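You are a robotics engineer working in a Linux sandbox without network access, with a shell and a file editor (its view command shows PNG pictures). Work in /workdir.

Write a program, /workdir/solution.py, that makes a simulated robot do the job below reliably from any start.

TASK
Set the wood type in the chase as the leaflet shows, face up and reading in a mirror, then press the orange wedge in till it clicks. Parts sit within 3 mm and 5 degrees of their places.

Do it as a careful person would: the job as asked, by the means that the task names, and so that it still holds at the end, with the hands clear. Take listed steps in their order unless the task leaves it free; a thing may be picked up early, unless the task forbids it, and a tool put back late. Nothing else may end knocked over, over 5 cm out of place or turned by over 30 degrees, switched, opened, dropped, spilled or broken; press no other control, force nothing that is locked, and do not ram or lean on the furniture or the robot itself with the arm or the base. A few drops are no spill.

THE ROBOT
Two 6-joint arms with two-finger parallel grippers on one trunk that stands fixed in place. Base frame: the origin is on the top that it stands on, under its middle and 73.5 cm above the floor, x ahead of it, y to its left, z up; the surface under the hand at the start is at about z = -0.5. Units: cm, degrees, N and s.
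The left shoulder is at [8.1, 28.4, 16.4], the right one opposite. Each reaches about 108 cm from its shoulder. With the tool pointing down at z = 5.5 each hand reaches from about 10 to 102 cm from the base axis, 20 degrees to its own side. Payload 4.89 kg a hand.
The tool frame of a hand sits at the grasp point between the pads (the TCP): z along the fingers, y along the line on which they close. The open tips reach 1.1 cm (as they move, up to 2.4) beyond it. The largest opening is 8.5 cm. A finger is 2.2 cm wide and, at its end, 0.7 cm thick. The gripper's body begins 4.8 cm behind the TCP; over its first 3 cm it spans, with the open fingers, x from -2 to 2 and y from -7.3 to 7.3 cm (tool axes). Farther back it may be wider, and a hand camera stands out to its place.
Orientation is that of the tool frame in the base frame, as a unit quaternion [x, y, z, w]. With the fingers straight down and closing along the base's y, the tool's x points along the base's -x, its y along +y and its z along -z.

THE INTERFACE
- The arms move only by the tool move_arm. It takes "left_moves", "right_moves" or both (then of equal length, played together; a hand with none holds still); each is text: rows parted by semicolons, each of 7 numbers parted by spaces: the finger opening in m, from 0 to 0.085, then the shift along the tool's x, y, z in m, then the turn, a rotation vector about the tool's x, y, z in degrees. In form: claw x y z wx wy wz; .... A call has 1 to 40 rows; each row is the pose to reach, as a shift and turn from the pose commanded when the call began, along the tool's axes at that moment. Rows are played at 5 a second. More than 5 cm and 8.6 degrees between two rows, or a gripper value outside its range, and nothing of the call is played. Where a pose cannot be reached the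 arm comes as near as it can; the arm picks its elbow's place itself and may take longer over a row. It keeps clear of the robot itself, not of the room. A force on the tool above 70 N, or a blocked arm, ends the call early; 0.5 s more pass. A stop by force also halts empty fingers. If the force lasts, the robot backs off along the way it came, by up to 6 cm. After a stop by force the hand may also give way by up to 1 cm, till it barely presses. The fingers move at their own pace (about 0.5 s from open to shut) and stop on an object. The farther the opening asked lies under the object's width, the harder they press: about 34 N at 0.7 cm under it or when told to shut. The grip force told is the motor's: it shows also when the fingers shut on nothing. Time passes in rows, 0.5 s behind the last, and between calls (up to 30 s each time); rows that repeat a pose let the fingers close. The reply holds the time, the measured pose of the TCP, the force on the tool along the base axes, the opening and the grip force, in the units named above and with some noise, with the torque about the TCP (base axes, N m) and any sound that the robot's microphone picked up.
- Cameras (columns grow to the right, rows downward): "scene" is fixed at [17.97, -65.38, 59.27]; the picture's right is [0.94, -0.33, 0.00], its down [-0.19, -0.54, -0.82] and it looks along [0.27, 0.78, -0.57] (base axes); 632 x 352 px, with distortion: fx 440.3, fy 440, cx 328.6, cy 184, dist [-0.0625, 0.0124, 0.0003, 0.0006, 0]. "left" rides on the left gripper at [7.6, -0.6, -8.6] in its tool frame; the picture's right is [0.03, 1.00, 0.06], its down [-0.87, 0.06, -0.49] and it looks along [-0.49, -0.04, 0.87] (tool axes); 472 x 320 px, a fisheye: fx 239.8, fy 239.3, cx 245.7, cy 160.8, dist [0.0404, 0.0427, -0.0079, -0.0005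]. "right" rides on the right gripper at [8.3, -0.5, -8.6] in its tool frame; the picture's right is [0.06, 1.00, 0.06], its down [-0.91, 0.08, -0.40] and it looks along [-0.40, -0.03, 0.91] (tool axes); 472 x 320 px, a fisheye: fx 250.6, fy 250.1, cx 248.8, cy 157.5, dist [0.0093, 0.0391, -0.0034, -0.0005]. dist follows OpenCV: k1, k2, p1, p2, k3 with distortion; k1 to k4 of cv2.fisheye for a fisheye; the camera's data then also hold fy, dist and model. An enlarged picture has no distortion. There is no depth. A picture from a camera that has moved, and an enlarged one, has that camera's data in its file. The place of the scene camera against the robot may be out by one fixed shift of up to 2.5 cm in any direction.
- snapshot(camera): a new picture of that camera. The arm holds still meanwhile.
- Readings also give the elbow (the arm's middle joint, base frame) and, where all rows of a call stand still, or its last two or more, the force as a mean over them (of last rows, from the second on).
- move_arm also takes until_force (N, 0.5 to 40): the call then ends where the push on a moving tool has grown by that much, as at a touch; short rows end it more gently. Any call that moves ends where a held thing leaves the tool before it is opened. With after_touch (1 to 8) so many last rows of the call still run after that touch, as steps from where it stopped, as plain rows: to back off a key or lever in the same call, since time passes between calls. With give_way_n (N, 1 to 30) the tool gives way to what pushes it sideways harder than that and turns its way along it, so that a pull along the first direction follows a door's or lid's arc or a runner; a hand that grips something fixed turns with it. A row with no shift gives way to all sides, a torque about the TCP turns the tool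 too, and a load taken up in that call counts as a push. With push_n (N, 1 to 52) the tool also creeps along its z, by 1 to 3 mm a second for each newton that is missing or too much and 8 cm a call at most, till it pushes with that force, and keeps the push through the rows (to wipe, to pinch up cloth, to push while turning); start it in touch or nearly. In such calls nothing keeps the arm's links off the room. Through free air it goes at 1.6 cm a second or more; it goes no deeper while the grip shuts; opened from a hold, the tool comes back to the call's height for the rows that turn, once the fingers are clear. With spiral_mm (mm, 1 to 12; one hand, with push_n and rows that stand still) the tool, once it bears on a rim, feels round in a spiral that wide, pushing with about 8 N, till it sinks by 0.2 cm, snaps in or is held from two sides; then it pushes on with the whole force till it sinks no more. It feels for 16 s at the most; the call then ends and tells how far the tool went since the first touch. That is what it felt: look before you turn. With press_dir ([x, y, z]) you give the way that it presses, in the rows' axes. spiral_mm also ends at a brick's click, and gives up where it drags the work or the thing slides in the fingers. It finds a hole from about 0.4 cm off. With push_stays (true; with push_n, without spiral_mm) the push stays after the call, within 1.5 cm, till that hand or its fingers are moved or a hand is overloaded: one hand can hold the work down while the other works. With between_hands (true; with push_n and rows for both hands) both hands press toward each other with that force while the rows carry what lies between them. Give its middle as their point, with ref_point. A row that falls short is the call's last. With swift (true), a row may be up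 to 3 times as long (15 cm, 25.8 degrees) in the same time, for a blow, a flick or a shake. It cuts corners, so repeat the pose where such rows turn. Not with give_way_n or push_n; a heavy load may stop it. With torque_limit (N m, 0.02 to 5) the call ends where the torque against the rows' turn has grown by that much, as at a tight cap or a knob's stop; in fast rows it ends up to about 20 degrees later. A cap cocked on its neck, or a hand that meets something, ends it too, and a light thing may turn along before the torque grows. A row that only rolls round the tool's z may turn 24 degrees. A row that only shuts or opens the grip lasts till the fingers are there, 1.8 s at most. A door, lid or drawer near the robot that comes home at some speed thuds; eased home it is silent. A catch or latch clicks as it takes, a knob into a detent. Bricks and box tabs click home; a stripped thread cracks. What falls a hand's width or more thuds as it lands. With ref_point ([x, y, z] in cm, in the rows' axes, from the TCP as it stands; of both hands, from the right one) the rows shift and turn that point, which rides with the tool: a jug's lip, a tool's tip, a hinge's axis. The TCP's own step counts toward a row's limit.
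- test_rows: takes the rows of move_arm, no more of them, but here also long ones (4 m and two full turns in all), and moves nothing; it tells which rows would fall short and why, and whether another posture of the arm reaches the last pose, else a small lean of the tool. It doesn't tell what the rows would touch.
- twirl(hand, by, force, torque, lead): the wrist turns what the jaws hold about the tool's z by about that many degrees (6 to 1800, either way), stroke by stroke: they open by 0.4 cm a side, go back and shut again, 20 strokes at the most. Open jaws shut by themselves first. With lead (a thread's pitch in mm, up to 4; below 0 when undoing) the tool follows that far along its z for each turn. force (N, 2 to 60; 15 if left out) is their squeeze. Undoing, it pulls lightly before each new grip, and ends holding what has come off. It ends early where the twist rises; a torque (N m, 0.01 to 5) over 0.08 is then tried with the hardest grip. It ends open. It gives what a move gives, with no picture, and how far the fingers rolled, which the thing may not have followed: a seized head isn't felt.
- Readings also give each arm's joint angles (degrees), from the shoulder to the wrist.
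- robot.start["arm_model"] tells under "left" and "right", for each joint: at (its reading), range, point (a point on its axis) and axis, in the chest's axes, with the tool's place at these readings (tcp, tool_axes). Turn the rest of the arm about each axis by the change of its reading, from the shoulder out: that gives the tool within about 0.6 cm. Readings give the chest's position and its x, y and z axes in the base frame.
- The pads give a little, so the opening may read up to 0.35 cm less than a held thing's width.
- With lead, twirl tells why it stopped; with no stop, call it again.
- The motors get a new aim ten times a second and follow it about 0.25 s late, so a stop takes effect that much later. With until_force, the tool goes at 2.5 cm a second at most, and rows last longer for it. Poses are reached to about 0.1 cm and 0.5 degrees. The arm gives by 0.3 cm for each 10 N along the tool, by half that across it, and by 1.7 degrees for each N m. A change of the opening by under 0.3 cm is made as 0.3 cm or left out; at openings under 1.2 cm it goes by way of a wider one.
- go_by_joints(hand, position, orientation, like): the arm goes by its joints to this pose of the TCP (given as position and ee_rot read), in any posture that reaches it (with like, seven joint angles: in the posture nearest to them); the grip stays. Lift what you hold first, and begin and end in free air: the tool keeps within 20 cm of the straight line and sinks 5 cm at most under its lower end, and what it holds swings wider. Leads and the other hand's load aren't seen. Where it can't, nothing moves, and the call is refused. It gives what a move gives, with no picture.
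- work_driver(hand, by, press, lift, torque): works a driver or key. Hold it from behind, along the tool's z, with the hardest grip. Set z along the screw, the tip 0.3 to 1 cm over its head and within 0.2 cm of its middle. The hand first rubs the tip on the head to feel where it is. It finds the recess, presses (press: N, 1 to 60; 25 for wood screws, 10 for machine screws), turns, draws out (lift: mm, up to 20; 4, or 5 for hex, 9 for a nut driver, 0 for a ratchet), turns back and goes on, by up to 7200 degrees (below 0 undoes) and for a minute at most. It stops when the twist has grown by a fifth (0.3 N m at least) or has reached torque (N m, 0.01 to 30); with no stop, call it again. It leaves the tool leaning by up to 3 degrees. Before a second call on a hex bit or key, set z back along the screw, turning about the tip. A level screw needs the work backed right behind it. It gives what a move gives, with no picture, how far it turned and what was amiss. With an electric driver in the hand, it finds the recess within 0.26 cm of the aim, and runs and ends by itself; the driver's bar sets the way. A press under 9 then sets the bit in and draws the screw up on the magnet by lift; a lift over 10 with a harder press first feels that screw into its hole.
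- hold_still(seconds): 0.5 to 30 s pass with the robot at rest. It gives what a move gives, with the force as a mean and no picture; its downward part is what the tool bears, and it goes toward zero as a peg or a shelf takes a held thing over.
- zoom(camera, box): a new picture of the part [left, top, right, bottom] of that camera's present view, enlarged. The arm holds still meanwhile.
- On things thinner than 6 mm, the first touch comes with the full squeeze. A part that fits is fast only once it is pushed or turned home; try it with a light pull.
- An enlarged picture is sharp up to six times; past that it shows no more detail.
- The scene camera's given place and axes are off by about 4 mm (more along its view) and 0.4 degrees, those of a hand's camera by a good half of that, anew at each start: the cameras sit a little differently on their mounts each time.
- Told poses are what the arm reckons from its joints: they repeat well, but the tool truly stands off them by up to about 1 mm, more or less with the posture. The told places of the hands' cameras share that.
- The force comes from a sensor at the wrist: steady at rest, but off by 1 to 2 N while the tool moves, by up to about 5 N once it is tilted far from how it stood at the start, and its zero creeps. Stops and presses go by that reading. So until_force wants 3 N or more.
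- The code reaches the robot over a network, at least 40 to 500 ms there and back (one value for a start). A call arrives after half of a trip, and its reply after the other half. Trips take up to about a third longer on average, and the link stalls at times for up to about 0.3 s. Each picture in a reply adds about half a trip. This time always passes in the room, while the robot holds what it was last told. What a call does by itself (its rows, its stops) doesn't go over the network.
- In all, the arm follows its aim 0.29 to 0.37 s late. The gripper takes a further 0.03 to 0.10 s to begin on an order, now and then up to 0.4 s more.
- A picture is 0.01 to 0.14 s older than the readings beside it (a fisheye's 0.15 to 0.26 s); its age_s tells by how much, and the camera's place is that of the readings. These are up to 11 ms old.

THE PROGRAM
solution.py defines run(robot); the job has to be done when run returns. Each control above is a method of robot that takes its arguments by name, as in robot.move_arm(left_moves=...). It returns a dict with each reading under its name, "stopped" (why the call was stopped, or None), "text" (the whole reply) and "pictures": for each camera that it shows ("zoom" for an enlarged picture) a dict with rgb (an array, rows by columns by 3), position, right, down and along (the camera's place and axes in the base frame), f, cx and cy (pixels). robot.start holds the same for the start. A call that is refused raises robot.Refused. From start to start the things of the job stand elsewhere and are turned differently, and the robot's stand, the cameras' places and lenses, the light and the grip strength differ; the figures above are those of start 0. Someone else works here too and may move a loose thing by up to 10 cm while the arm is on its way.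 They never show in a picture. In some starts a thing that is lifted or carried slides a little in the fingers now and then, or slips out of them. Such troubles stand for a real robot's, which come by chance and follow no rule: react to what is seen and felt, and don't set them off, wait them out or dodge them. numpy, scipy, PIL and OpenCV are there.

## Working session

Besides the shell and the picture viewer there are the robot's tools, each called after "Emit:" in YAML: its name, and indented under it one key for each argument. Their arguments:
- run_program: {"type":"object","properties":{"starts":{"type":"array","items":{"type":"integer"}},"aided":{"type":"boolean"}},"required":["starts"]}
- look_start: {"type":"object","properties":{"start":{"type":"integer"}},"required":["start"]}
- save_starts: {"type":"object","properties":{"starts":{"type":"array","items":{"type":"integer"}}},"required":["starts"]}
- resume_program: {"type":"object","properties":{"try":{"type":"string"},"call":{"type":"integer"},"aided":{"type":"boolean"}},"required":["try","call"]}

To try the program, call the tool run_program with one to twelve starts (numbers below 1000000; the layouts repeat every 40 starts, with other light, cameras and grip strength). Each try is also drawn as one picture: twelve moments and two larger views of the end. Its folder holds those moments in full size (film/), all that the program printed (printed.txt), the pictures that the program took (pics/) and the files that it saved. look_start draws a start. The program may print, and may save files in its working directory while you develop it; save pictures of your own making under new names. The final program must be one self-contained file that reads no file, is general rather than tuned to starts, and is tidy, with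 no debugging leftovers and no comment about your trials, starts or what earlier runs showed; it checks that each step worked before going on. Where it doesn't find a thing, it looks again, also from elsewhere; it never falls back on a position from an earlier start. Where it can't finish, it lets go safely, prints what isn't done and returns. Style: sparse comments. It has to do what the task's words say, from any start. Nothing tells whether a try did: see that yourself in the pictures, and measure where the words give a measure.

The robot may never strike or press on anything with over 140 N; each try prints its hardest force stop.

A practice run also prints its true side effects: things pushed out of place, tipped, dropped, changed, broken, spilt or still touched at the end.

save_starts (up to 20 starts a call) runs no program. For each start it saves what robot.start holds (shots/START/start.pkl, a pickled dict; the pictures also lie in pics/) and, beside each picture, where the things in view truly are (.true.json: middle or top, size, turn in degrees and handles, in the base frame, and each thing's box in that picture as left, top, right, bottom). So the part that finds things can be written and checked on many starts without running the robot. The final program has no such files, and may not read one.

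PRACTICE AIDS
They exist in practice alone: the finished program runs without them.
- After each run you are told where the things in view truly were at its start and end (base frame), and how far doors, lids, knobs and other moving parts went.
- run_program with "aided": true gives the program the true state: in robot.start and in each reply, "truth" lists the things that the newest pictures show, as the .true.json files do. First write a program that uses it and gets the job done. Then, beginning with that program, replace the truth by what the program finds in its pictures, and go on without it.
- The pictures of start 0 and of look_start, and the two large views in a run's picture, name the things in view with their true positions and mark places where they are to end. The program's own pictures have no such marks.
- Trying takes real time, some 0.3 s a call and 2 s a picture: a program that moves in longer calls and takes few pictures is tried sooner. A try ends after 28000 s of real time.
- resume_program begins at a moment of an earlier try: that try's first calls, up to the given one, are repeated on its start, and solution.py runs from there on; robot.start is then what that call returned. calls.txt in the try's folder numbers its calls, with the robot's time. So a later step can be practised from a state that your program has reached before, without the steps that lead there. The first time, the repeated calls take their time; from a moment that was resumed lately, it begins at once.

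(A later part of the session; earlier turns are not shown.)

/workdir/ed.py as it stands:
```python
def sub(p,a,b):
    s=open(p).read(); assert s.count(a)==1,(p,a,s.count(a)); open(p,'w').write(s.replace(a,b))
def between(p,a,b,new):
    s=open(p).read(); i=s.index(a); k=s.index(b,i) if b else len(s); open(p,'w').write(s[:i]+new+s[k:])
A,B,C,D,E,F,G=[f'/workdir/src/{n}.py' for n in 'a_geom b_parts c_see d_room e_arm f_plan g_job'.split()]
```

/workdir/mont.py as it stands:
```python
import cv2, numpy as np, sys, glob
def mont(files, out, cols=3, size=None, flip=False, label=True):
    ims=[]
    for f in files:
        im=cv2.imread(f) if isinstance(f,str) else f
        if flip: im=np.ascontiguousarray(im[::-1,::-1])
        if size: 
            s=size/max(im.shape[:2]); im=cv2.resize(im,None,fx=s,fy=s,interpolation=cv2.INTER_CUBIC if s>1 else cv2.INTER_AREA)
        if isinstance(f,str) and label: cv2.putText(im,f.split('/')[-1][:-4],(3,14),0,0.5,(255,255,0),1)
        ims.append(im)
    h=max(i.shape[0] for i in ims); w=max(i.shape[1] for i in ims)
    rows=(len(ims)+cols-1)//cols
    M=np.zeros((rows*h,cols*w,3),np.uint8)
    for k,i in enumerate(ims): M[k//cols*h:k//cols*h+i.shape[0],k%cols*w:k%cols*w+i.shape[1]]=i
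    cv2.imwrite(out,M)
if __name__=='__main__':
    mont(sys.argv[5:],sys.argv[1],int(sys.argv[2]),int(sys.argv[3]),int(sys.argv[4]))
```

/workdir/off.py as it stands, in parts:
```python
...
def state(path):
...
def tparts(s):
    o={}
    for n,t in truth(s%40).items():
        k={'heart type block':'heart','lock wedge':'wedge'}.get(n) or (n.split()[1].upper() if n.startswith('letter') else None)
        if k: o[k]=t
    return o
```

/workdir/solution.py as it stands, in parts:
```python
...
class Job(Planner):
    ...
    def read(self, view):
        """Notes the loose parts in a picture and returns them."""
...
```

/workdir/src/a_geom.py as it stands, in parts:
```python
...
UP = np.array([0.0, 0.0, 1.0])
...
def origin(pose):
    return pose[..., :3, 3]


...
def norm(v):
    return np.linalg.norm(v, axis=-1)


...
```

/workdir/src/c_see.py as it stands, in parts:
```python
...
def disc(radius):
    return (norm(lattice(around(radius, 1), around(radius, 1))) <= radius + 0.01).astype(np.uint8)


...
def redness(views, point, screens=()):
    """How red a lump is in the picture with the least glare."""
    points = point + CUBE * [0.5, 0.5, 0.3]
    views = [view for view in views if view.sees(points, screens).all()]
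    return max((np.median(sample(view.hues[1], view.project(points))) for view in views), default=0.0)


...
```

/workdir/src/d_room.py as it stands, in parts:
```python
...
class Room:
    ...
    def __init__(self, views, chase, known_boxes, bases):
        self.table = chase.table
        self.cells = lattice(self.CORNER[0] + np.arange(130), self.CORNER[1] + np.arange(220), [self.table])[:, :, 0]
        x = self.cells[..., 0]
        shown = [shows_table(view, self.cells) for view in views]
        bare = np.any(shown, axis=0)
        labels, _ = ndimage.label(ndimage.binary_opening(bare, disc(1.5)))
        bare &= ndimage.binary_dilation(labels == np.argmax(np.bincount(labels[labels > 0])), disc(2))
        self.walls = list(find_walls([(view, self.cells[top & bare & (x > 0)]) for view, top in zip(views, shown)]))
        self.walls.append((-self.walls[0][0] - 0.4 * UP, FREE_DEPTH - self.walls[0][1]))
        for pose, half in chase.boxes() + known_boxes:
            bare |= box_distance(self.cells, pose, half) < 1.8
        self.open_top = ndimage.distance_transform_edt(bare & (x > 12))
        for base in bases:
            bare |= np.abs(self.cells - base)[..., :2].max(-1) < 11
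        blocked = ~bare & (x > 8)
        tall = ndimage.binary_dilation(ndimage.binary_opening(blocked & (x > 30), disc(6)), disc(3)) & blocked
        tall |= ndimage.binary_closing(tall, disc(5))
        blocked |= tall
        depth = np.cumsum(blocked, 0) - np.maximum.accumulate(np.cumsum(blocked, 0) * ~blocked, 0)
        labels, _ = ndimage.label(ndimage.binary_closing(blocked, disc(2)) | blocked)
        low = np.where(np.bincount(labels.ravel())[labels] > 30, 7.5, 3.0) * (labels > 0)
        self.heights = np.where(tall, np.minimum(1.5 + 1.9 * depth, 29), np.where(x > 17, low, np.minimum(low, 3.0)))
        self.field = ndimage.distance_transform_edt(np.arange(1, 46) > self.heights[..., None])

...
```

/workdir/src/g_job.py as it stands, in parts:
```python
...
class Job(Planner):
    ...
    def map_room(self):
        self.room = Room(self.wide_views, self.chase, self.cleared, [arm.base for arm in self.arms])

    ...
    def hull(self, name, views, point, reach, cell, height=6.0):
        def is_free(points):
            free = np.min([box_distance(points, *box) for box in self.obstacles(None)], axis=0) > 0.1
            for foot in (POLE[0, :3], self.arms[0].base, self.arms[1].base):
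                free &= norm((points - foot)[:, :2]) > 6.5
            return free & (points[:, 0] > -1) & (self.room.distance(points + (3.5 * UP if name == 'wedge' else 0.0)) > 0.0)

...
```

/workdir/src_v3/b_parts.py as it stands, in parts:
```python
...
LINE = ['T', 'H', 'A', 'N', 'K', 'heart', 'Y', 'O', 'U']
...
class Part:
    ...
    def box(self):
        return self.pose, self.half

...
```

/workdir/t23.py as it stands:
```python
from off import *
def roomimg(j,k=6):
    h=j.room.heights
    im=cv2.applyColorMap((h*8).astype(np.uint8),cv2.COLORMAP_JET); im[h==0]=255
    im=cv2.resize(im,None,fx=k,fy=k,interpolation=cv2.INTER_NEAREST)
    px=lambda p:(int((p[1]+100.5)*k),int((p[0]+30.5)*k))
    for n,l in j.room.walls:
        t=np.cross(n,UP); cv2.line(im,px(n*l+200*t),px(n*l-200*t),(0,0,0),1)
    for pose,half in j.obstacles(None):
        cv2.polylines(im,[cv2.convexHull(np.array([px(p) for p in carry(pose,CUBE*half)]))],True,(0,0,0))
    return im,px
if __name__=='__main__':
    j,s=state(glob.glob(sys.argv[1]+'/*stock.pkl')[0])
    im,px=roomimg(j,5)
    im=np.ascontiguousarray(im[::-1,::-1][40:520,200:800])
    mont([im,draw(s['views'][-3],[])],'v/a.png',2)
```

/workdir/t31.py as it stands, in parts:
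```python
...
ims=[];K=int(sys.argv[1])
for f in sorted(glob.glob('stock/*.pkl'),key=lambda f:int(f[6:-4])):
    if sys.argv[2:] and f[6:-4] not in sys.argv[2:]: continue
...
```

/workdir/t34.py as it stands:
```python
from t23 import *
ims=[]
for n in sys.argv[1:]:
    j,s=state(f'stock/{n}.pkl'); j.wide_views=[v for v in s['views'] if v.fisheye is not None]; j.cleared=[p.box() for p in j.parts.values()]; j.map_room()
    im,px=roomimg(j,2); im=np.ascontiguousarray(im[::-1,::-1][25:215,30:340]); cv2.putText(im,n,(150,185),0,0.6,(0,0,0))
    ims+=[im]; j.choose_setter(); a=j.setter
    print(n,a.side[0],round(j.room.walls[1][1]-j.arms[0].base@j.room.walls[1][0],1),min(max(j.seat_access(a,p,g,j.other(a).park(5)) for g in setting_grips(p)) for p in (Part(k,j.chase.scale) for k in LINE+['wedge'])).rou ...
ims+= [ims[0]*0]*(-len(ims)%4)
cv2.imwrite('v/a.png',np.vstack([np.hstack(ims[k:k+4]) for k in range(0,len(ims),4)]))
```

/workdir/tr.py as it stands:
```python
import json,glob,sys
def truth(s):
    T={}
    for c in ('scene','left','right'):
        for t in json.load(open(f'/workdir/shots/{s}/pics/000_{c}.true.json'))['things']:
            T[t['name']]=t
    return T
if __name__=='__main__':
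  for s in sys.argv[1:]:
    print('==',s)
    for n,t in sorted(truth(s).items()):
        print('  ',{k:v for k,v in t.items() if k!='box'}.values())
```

View /workdir/v/a.png

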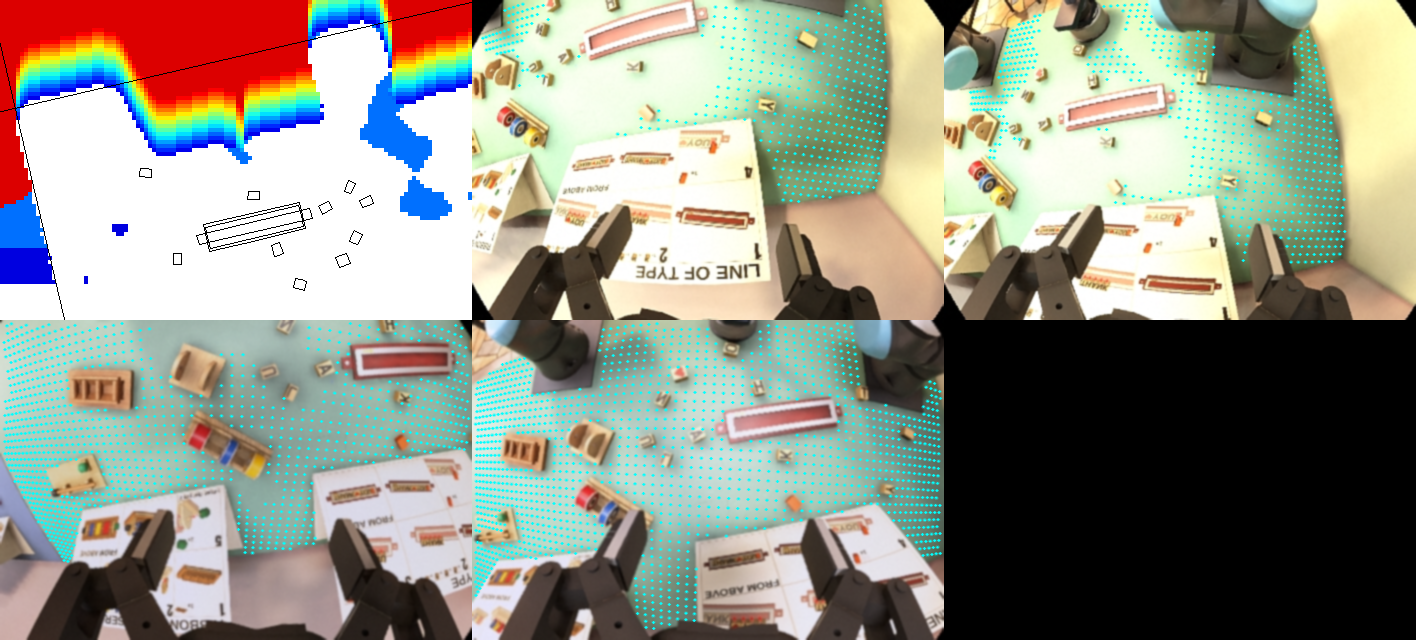

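```bash
cd /workdir && python3 - <<'E'
from ed import *
between(D,'        blocked |= tall\n','        self.heights','''        depth = np.cumsum(tall, 0) - np.maximum.accumulate(np.cumsum(tall, 0) * ~tall, 0)
        blocked &= ~ndimage.binary_dilation(tall, disc(1))
        labels, _ = ndimage.label(ndimage.binary_closing(blocked, disc(2)) | blocked)
        low = np.where(np.bincount(labels.ravel())[labels] > 30, 7.5, 3.0) * (labels > 0)
''')
sub(D,'< 232','< 244')
sub(G,"3.5 * UP if name == 'wedge' else 0.0","8.0 * UP if name == 'wedge' else 0.0")
E
python3 t34.py 0 1 2 4 5 6 7 8 9 10 11 12 13 14 15 16 17 18 19 20 21 22 23 24; cat > t27.py <<'E'
from off import *
for f in sorted(glob.glob('stock/*.pkl'),key=lambda f:int(f[6:-4])):
    n=int(f[6:-4]); 
    if sys.argv[1:] and str(n) not in sys.argv[1:]: continue
    j,s=state(f); T=tparts(n); V=[v for v in s['views'] if v.fisheye is None]
    j.wide_views=[v for v in s['views'] if v.fisheye is not None]; j.cleared=[p.box() for p in j.parts.values()]; j.map_room()
    j.parts={k:p for k,p in j.parts.items() if k in LINE or redness(V,origin(p.pose))<0.6}
    lumps=j.lumps('wedge',V,origin(j.chase.pose),42.0,0.5,2.0)
    def nm(p): return ([k for k,t in T.items() if norm(p[:2]-t['centre'][:2])<2.2]+['?'])[0]
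    print(n,([nm(p) for p in lumps]+['wedge']).index('wedge'),len(lumps),[k for k in LINE if k not in j.parts] or '',end='; ')
E
echo; python3 t27.py
```

```text
0 l 11.8 3.8; 1 r 13.5 2.6; 2 r 14.0 2.3; 4 l 30.0 5.6; 5 r 13.8 -2.0; 6 l 53.8 4.0; 7 r 10.1 4.0; 8 l 18.2 3.3; 9 l 16.6 3.9; 10 r 14.1 5.6; 11 r 17.4 -0.3; 12 l 73.6 5.5; 13 l 28.7 1.6; 14 l 20.6 2.8; 15 l 33.6 5.1; 16 l 11.8 2.9; 17 r 11.6 3.8; 18 l 57.8 4.4; 19 l 17.2 5.5; 20 r 13.2 1.3; 21 l 17.1 3.0; 22 l 20.7 5.2; 23 r 12.3 3.1; 24 l 14.6 4.5; 
0 0 65 ; 1 0 36 ; 2 0 80 ; 4 0 43 ; 5 0 66 ; 6 0 59 ; 7 0 47 ; 8 0 18 ; 9 0 43 ; 10 0 54 ; 11 0 46 ; 12 0 135 ; 13 0 74 ; 14 0 77 ; 15 0 46 ; 16 0 39 ; 17 0 65 ; 18 0 44 ; 19 0 72 ; 20 0 47 ; 21 0 54 ; 22 0 57 ; 23 0 40 ; 24 0 63 ; 
```

View /workdir/v/a.png

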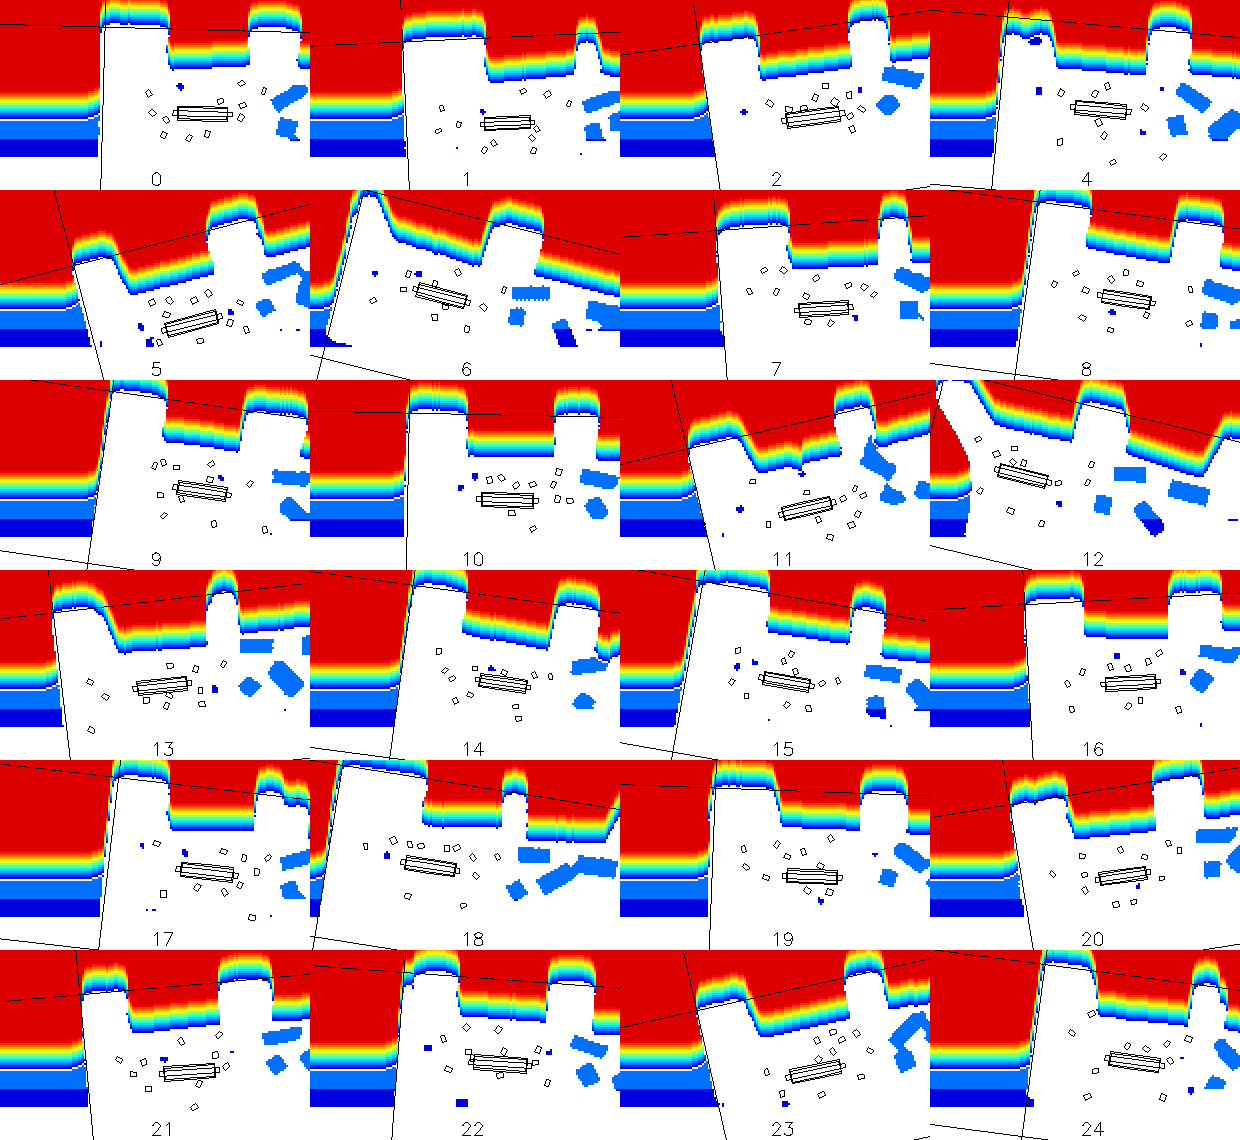

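```bash
cd /workdir && ./build.sh && wc -l solution.py src/* && python -c "import ast;ast.parse(open('solution.py').read())" && ls runs | tail -20 && cat build.sh && cat lg.py
```

```text
1727 solution.py
  1727 solution.py
   121 src/a_geom.py
   150 src/b_parts.py
   396 src/c_see.py
    83 src/d_room.py
   178 src/e_arm.py
   232 src/f_plan.py
   567 src/g_job.py
  3454 total
020_start7
020_start8
020_start9
021_start0
022_start10
022_start11
022_start14
022_start15
022_start17
022_start18
022_start19
022_start4
024_start11
024_start18
024_start20
024_start21
024_start22
024_start23
024_start24
024_start5
#!/bin/bash
cd /workdir; cat src/[a-e]_*.py ${@:-src/[f-z]_*.py} > solution.py; python3 -m py_compile solution.py && wc -l solution.py
import sys,glob,re
def nums(l): return [float(x) for x in re.findall(r'-?\d+\.?\d*',l)]
for d in sorted(glob.glob(f'/workdir/runs/{sys.argv[1]}*'),key=lambda d:int(d.split('start')[1])):
    L=open(d+'/log.txt').read().splitlines(); out=[]; press=[]; cur=''
    for l in L:
        w=l.split()
        if len(w)>2 and w[1] in('left','right') and ' tilt ' in l:
            cur=w[0]
            if w[2]!='seat' and cur!='wedge' or 'dare 0.0' not in l: out.append(f"{cur}:{w[1][0]}{'S' if w[2]=='seat' else 'R'}{float(w[w.index('tilt')+1]):.0f}"+'!'*('dare 0.0' not in l))
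        elif l.startswith('calibrated'): out.append(f'{w[1]} {w[2]} {w[3]}')
        elif l.startswith(('LOST','TROUBLE','NOROUTE','SHORT','DROPPED')): out.append(l[:75].replace('it was not where it had been','moved'))
        elif l.startswith('search'): out.append('search '+w[1])
        elif l.startswith(' circle') and w[-2]!=w[-1]: out.append(f'circle {w[-1]}/{w[-2]}')
        elif l.startswith(' examine'): out.append(f'ex {w[1]} {w[5]}'+(' up'+l.split('up')[1] if w[1]!='wedge' and 'up' in l else ''))
        elif l.startswith(' hold') and ('SLID' in l or nums(l)[0]<0.75): n=nums(l); out.append(f"hold {cur} {n[0]}/{n[7]}"+(f' SLID {n[8:14]}' if 'SLID' in l else ''))
        elif 'RIM' in l or l.startswith(' spiral'): out.append(cur+l[:7]+str(nums(l)[-6:-3]))
        elif l.startswith(' put') and abs(nums(l)[2])>0.3: out.append(cur+l[:50])
        elif l.startswith('  flipped') and nums(l)[0]>conf-0.05 and cur=='wedge' and not seated: out.append(f'flip {conf}/{nums(l)[0]}')
        elif l.startswith('  !') and 'snap' not in l: out.append(cur+'!'+re.sub(r'.*arm can: row \d+ .row \d+: (the arm would)?','',l[3:])[:90])
        elif l.startswith('  vetoed'): out.append('v')
        elif l.startswith('line check') and '[]' not in l: out.append(l)
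        elif l.startswith(' press'): press.append(nums(l)[5])
        elif l.startswith('FINAL'): out.append(l[:l.index(']')+1]+f' {min(nums(l))}..{max(nums(l))}')
        if l.startswith(' confirm'): conf=nums(l)[0]
        seated = l.startswith(' slide') or (l.startswith(' ') and globals().get('seated',False))
    print(d.split('/')[-1],'|'.join(out),'press',press and max(press))
```

Emit:
run_program:
  starts: [11,25,26,27,28,29,30,31]

```text
start 11: the program ran to its end; ended at 815 s after 373 calls; force stops 0; side effects: none; picture: runs/025_start11/film.png
truly, at the start (base frame, cm): letter t type block middle [14.9, 30.3, 0.6], turned 89.0 degrees; letter h type block middle [16.9, 5.4, 0.6], turned 107.0 degrees; letter a type block middle [27.6, -6.8, 0.6], turned 29.0 degrees; letter n type block middle [20.1, -14.3, 0.6], turned -115.0 degrees; letter k type block middle [30.7, 11.1, 0.6], turned -2.0 degrees; heart type block middle [14.5, -11.1, 0.6], turned 20.0 degrees; letter y type block middle [36.5, 37.9, 0.6], turned -5.0 degrees; letter o type block middle [8.4, -0.5, 0.6], turned 168.0 degrees; letter u type block middle [29.1, -17.0, 0.6], turned -158.0 degrees; lock wedge middle [40.4, 13.9, 0.3], turned 135.0 degrees; type leaflet middle [54.2, 16.8, 12.9], turned -77.0 degrees; yellow ribbon spool middle [47.1, -19.1, 2.7], turned 62.0 degrees; blue ribbon spool middle [44.4, -24.2, 3.1], turned 62.0 degrees; letter e type block middle [22.6, 44.2, 0.5], turned 162.0 degrees; letter l type block middle [32.7, -12.8, 0.6], turned -110.0 degrees; spool rest middle [44.2, -24.5, 0.3], turned -118.0 degrees
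truly, at the end (base frame, cm): letter t type block middle [25.1, 1.4, 1.4], turned -77.0 degrees; letter h type block middle [24.6, 3.4, 1.4], turned -77.0 degrees; letter a type block middle [24.2, 5.6, 1.4], turned -77.0 degrees; letter n type block middle [23.7, 7.8, 1.4], turned 103.0 degrees; letter k type block middle [23.1, 9.9, 1.4], turned -77.0 degrees; heart type block middle [22.6, 12.2, 1.4], turned -77.0 degrees; letter y type block middle [22.0, 14.5, 1.4], turned -77.0 degrees; letter o type block middle [21.5, 16.6, 1.4], turned -77.0 degrees; letter u type block middle [21.0, 18.7, 1.4], turned -77.0 degrees; lock wedge middle [20.6, 20.6, 1.4], turned -77.0 degrees
The line is set and the wedge has clicked in.

start 25: the program ran to its end; ended at 1110 s after 519 calls; force stops 0; side effects: none; picture: runs/025_start25/film.png
truly, at the start (base frame, cm): letter t type block middle [13.2, -19.0, 0.3], turned 80.0 degrees; letter h type block middle [20.6, 21.5, 0.3], turned 84.0 degrees; letter a type block middle [13.1, 2.7, 0.3], turned -26.0 degrees; letter n type block middle [16.2, -12.8, 0.3], turned 108.0 degrees; letter k type block middle [16.3, -2.0, 0.3], turned -133.0 degrees; heart type block middle [13.9, 29.2, 0.3], turned 151.0 degrees; letter y type block middle [11.9, 7.9, 0.3], turned 32.0 degrees; letter o type block middle [11.5, -4.9, 0.3], turned -138.0 degrees; letter u type block middle [10.1, 14.9, 0.3], turned -89.0 degrees; lock wedge middle [29.2, -4.9, -0.1], turned -11.0 degrees; type leaflet middle [46.0, 10.9, 12.6], turned -92.0 degrees; letter l type block middle [34.3, -27.3, 0.2], turned -78.0 degrees; letter e type block middle [26.2, 26.9, 0.6], turned -141.0 degrees; yellow ribbon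 spool middle [38.9, -41.2, 2.8], turned -112.0 degrees; blue ribbon spool middle [36.9, -46.1, 2.7], turned -112.0 degrees
truly, at the end (base frame, cm): letter t type block middle [22.3, -7.1, 1.1], turned -87.0 degrees; letter h type block middle [22.2, -4.9, 1.1], turned -87.0 degrees; letter a type block middle [22.1, -2.6, 1.1], turned -87.0 degrees; letter n type block middle [22.0, -0.2, 1.1], turned -87.0 degrees; letter k type block middle [21.9, 2.0, 1.1], turned -87.0 degrees; heart type block middle [21.8, 4.5, 1.1], turned -87.0 degrees; letter y type block middle [21.7, 7.0, 1.1], turned -87.0 degrees; letter o type block middle [21.5, 9.3, 1.1], turned 93.0 degrees; letter u type block middle [21.4, 11.5, 1.1], turned -87.0 degrees; lock wedge middle [21.4, 13.6, 1.1], turned -87.0 degrees
The line is set and the wedge has clicked in.

start 26: the program ran to its end; ended at 690 s after 352 calls; force stops 0; side effects: none; picture: runs/025_start26/film.png
truly, at the start (base frame, cm): letter t type block middle [17.7, 3.5, 0.2], turned 31.0 degrees; letter h type block middle [16.2, 14.2, 0.2], turned 173.0 degrees; letter a type block middle [13.9, -2.5, 0.2], turned 155.0 degrees; letter n type block middle [16.0, 23.7, 0.2], turned 32.0 degrees; letter k type block middle [26.6, 22.7, 0.2], turned 61.0 degrees; heart type block middle [38.2, 18.5, 0.2], turned -147.0 degrees; letter y type block middle [21.7, 15.5, 0.2], turned 101.0 degrees; letter o type block middle [22.2, -15.2, 0.2], turned 162.0 degrees; letter u type block middle [20.6, 8.9, 0.2], turned -163.0 degrees; lock wedge middle [40.1, -10.9, -0.1], turned 24.0 degrees; type leaflet middle [57.8, -3.1, 11.9], turned -96.0 degrees; letter e type block middle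 [41.0, 30.6, 0.0], turned 36.0 degrees; letter l type block middle [29.3, -21.6, 0.2], turned -134.0 degrees
truly, at the end (base frame, cm): letter t type block middle [26.4, -4.2, 1.0], turned -96.0 degrees; letter h type block middle [26.7, -2.1, 1.0], turned -96.0 degrees; letter a type block middle [26.9, 0.0, 1.0], turned -96.0 degrees; letter n type block middle [27.1, 2.3, 1.0], turned -96.0 degrees; letter k type block middle [27.4, 4.4, 1.0], turned -96.0 degrees; heart type block middle [27.6, 6.8, 1.0], turned -96.0 degrees; letter y type block middle [27.8, 9.1, 1.0], turned -96.0 degrees; letter o type block middle [28.1, 11.3, 1.0], turned -96.0 degrees; letter u type block middle [28.3, 13.4, 1.0], turned -96.0 degrees; lock wedge middle [28.5, 15.3, 1.0], turned 84.0 degrees
The line is set and the wedge has clicked in.

start 27: the program ran to its end; ended at 705 s after 402 calls; force stops 0; side effects: none; picture: runs/025_start27/film.png
truly, at the start (base frame, cm): letter t type block middle [34.7, 14.9, 0.2], turned -111.0 degrees; letter h type block middle [15.9, -19.8, 0.2], turned -162.0 degrees; letter a type block middle [18.9, 32.4, 0.2], turned 165.0 degrees; letter n type block middle [12.5, -14.9, 0.2], turned 9.0 degrees; letter k type block middle [38.5, 18.5, 0.2], turned 172.0 degrees; heart type block middle [46.7, 35.3, 0.2], turned 23.0 degrees; letter y type block middle [16.0, -3.0, 0.2], turned 26.0 degrees; letter o type block middle [36.8, 8.7, 0.2], turned -91.0 degrees; letter u type block middle [27.6, 35.8, 0.2], turned -136.0 degrees; lock wedge middle [19.0, 23.8, -0.1], turned 110.0 degrees; type leaflet middle [55.8, -2.2, 11.5], turned -92.0 degrees; letter e type block middle [37.8, 35.4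, 0.3], turned -75.0 degrees; letter l type block middle [32.9, -15.3, 0.2], turned -32.0 degrees; yellow ribbon spool middle [43.1, -28.7, 2.6], turned -112.0 degrees; blue ribbon spool middle [41.0, -33.9, 2.9], turned 68.0 degrees
truly, at the end (base frame, cm): letter t type block middle [27.9, 1.5, 1.0], turned -93.0 degrees; letter h type block middle [28.0, 3.5, 1.0], turned 87.0 degrees; letter a type block middle [28.2, 5.7, 1.0], turned -93.0 degrees; letter n type block middle [28.3, 7.9, 1.0], turned -93.0 degrees; letter k type block middle [28.4, 10.0, 1.0], turned -93.0 degrees; heart type block middle [28.6, 12.3, 1.0], turned -93.0 degrees; letter y type block middle [28.7, 14.7, 1.0], turned -93.0 degrees; letter o type block middle [28.8, 16.8, 1.0], turned 87.0 degrees; letter u type block middle [28.9, 18.9, 1.0], turned -93.0 degrees; lock wedge middle [29.0, 20.8, 1.0], turned 87.0 degrees
The line is set and the wedge has clicked in.

start 28: the program ran to its end; ended at 578 s after 352 calls; force stops 0; side effects: none; picture: runs/025_start28/film.png
truly, at the start (base frame, cm): letter t type block middle [35.0, 12.3, 0.4], turned -19.0 degrees; letter h type block middle [39.9, 2.1, 0.4], turned 54.0 degrees; letter a type block middle [26.2, 14.0, 0.4], turned 83.0 degrees; letter n type block middle [45.8, 9.6, 0.4], turned 24.0 degrees; letter k type block middle [21.4, -1.7, 0.4], turned 55.0 degrees; heart type block middle [29.7, 27.6, 0.4], turned 92.0 degrees; letter y type block middle [37.1, -21.1, 0.4], turned -117.0 degrees; letter o type block middle [18.5, 7.3, 0.4], turned 17.0 degrees; letter u type block middle [23.6, -17.6, 0.4], turned -111.0 degrees; lock wedge middle [18.8, -11.0, 0.0], turned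 -93.0 degrees; yellow ribbon spool middle [41.0, -40.9, 2.9], turned 67.0 degrees; type leaflet middle [58.1, -3.3, 12.2], turned -94.0 degrees; letter l type block middle [32.6, -33.9, 0.4], turned -53.0 degrees; blue ribbon spool middle [38.6, -46.3, 2.6], turned -113.0 degrees; spool rest middle [38.5, -46.7, 0.2], turned -113.0 degrees; dispenser cheek middle [25.6, -42.2, 2.8], turned -57.0 degrees
truly, at the end (base frame, cm): letter t type block middle [26.6, -11.6, 1.2], turned -95.0 degrees; letter h type block middle [26.9, -9.5, 1.2], turned -95.0 degrees; letter a type block middle [27.0, -7.2, 1.2], turned -95.0 degrees; letter n type block middle [27.2, -5.0, 1.2], turned -95.0 degrees; letter k type block middle [27.4, -2.8, 1.2], turned -95.0 degrees; heart type block middle [27.6, -0.3, 1.2], turned -95.0 degrees; letter y type block middle [27.9, 2.1, 1.2], turned -95.0 degrees; letter o type block middle [28.1, 4.3, 1.2], turned -95.0 degrees; letter u type block middle [28.3, 6.6, 1.2], turned -95.0 degrees; lock wedge middle [28.4, 8.5, 1.2], turned 85.0 degrees
The line is set and the wedge has clicked in.

start 29: the program ran to its end; ended at 656 s after 378 calls; force stops 0; side effects: none; picture: runs/025_start29/film.png
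truly, at the start (base frame, cm): letter t type block middle [27.3, 25.6, 1.1], turned -71.0 degrees; letter h type block middle [39.3, 14.3, 1.1], turned -12.0 degrees; letter a type block middle [16.2, 31.2, 1.1], turned 156.0 degrees; letter n type block middle [14.0, 25.1, 1.1], turned -68.0 degrees; letter k type block middle [30.4, 9.7, 1.1], turned 95.0 degrees; heart type block middle [31.6, 22.8, 1.1], turned 12.0 degrees; letter y type block middle [11.9, 17.2, 1.1], turned -174.0 degrees; letter o type block middle [32.4, 42.2, 1.1], turned 61.0 degrees; letter u type block middle [29.3, -17.1, 1.1], turned -140.0 degrees; lock wedge middle [39.2, 4.1, 0.8], turned -21.0 degrees; type leaflet middle [54.8, 19.8, 13.1], turned -76.0 degrees; letter l type block middle [36.7, -17.4, 1.1], turned -57.0 degrees; letter e type block middle [25.4, 37.6, 1.5], turned -25.0 degrees; yellow ribbon spool middle [43.1, -25.9, 3.6], turned 106.0 degrees
truly, at the end (base frame, cm): letter t type block middle [25.8, 2.8, 1.9], turned -76.0 degrees; letter h type block middle [25.3, 4.8, 1.9], turned -76.0 degrees; letter a type block middle [24.8, 6.9, 1.9], turned -76.0 degrees; letter n type block middle [24.2, 9.1, 1.9], turned 104.0 degrees; letter k type block middle [23.7, 11.2, 1.9], turned -76.0 degrees; heart type block middle [23.1, 13.5, 1.9], turned -76.0 degrees; letter y type block middle [22.5, 15.8, 1.9], turned -76.0 degrees; letter o type block middle [21.9, 18.0, 1.9], turned -76.0 degrees; letter u type block middle [21.4, 20.1, 1.9], turned -76.0 degrees; lock wedge middle [21.0, 22.0, 1.9], turned -76.0 degrees
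The line is set and the wedge has clicked in.

start 30: the program ran to its end; ended at 725 s after 437 calls; force stops 0; side effects: none; picture: runs/025_start30/film.png
truly, at the start (base frame, cm): letter t type block middle [39.2, -11.8, 0.4], turned 106.0 degrees; letter h type block middle [38.3, 38.4, 0.4], turned 178.0 degrees; letter a type block middle [49.3, 29.5, 0.4], turned -15.0 degrees; letter n type block middle [14.2, 6.2, 0.4], turned -17.0 degrees; letter k type block middle [32.1, -14.1, 0.4], turned 148.0 degrees; heart type block middle [35.6, 15.9, 0.4], turned -77.0 degrees; letter y type block middle [36.4, 21.9, 0.4], turned 65.0 degrees; letter o type block middle [37.6, 3.0, 0.4], turned 180.0 degrees; letter u type block middle [34.7, -4.6, 0.4], turned -54.0 degrees; lock wedge middle [42.5, -5.8, 0.1], turned 146.0 degrees; type leaflet middle [61.1, -3.9, 12.4], turned -92.0 degrees; letter l type block middle [33.4, -22.3, 0.5], turned -37.0 degrees; yellow ribbon spool middle [37.5, -37.5, 2.7], turned 88.0 degrees; blue ribbon spool middle [37.2, -43.3, 2.9], turned 88.0 degrees; letter e type block middle [33.4, 28.1, 0.8], turned -90.0 degrees; spool rest middle [37.2, -43.7, 0.2], turned -92.0 degrees
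truly, at the end (base frame, cm): letter t type block middle [28.1, -7.2, 1.2], turned -92.0 degrees; letter h type block middle [28.2, -5.2, 1.2], turned 88.0 degrees; letter a type block middle [28.2, -3.0, 1.2], turned -92.0 degrees; letter n type block middle [28.3, -0.9, 1.2], turned 88.0 degrees; letter k type block middle [28.3, 1.2, 1.2], turned -92.0 degrees; heart type block middle [28.4, 3.5, 1.2], turned -92.0 degrees; letter y type block middle [28.4, 5.8, 1.2], turned -92.0 degrees; letter o type block middle [28.5, 7.9, 1.2], turned 88.0 degrees; letter u type block middle [28.6, 10.0, 1.2], turned -92.0 degrees; lock wedge middle [28.6, 11.9, 1.2], turned -92.0 degrees
The line is set and the wedge has clicked in.

start 31: the program ran to its end; ended at 1362 s after 716 calls; force stops 0; side effects: none; picture: runs/025_start31/film.png
truly, at the start (base frame, cm): letter t type block middle [45.2, 56.6, 0.3], turned -112.0 degrees; letter h type block middle [21.3, 43.8, 0.3], turned -30.0 degrees; letter a type block middle [27.8, 67.9, 0.3], turned 174.0 degrees; letter n type block middle [52.2, 63.4, 0.3], turned 60.0 degrees; letter k type block middle [48.8, 44.0, 0.3], turned -158.0 degrees; heart type block middle [58.9, 68.7, 0.3], turned 129.0 degrees; letter y type block middle [28.1, 56.5, 0.3], turned 179.0 degrees; letter o type block middle [49.6, 71.2, 0.3], turned -49.0 degrees; letter u type block middle [30.3, 49.0, 0.3], turned -26.0 degrees; lock wedge middle [39.7, 36.6, -0.1], turned -140.0 degrees; red ribbon spool middle [37.9, 5.7, 2.7], turned -116.0 degrees; blue ribbon spool middle [40.4, 10.9, 2.7], turned -116.0 degrees; yellow ribbon spool middle [42.7, 15.8, 3.1], turned -116.0 degrees; letter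 l type block middle [43.0, 24.2, 0.4], turned -104.0 degrees; spool rest middle [40.2, 10.6, 0.1], turned -116.0 degrees; dispenser cheek middle [29.2, 17.1, 2.6], turned 30.0 degrees
truly, at the end (base frame, cm): letter t type block middle [37.6, 46.8, 1.1], turned -100.0 degrees; letter h type block middle [38.0, 48.9, 1.1], turned 80.0 degrees; letter a type block middle [38.4, 51.1, 1.1], turned -100.0 degrees; letter n type block middle [38.8, 53.4, 1.1], turned -101.0 degrees; letter k type block middle [39.2, 55.6, 1.1], turned -101.0 degrees; heart type block middle [39.7, 58.1, 1.1], turned -101.0 degrees; letter y type block middle [40.1, 60.5, 1.1], turned -101.0 degrees; letter o type block middle [40.5, 62.7, 1.1], turned 79.0 degrees; letter u type block middle [40.9, 65.0, 1.1], turned -101.0 degrees; lock wedge middle [41.3, 67.0, 1.1], turned 80.0 degrees
The line is set and the wedge has clicked in.
```

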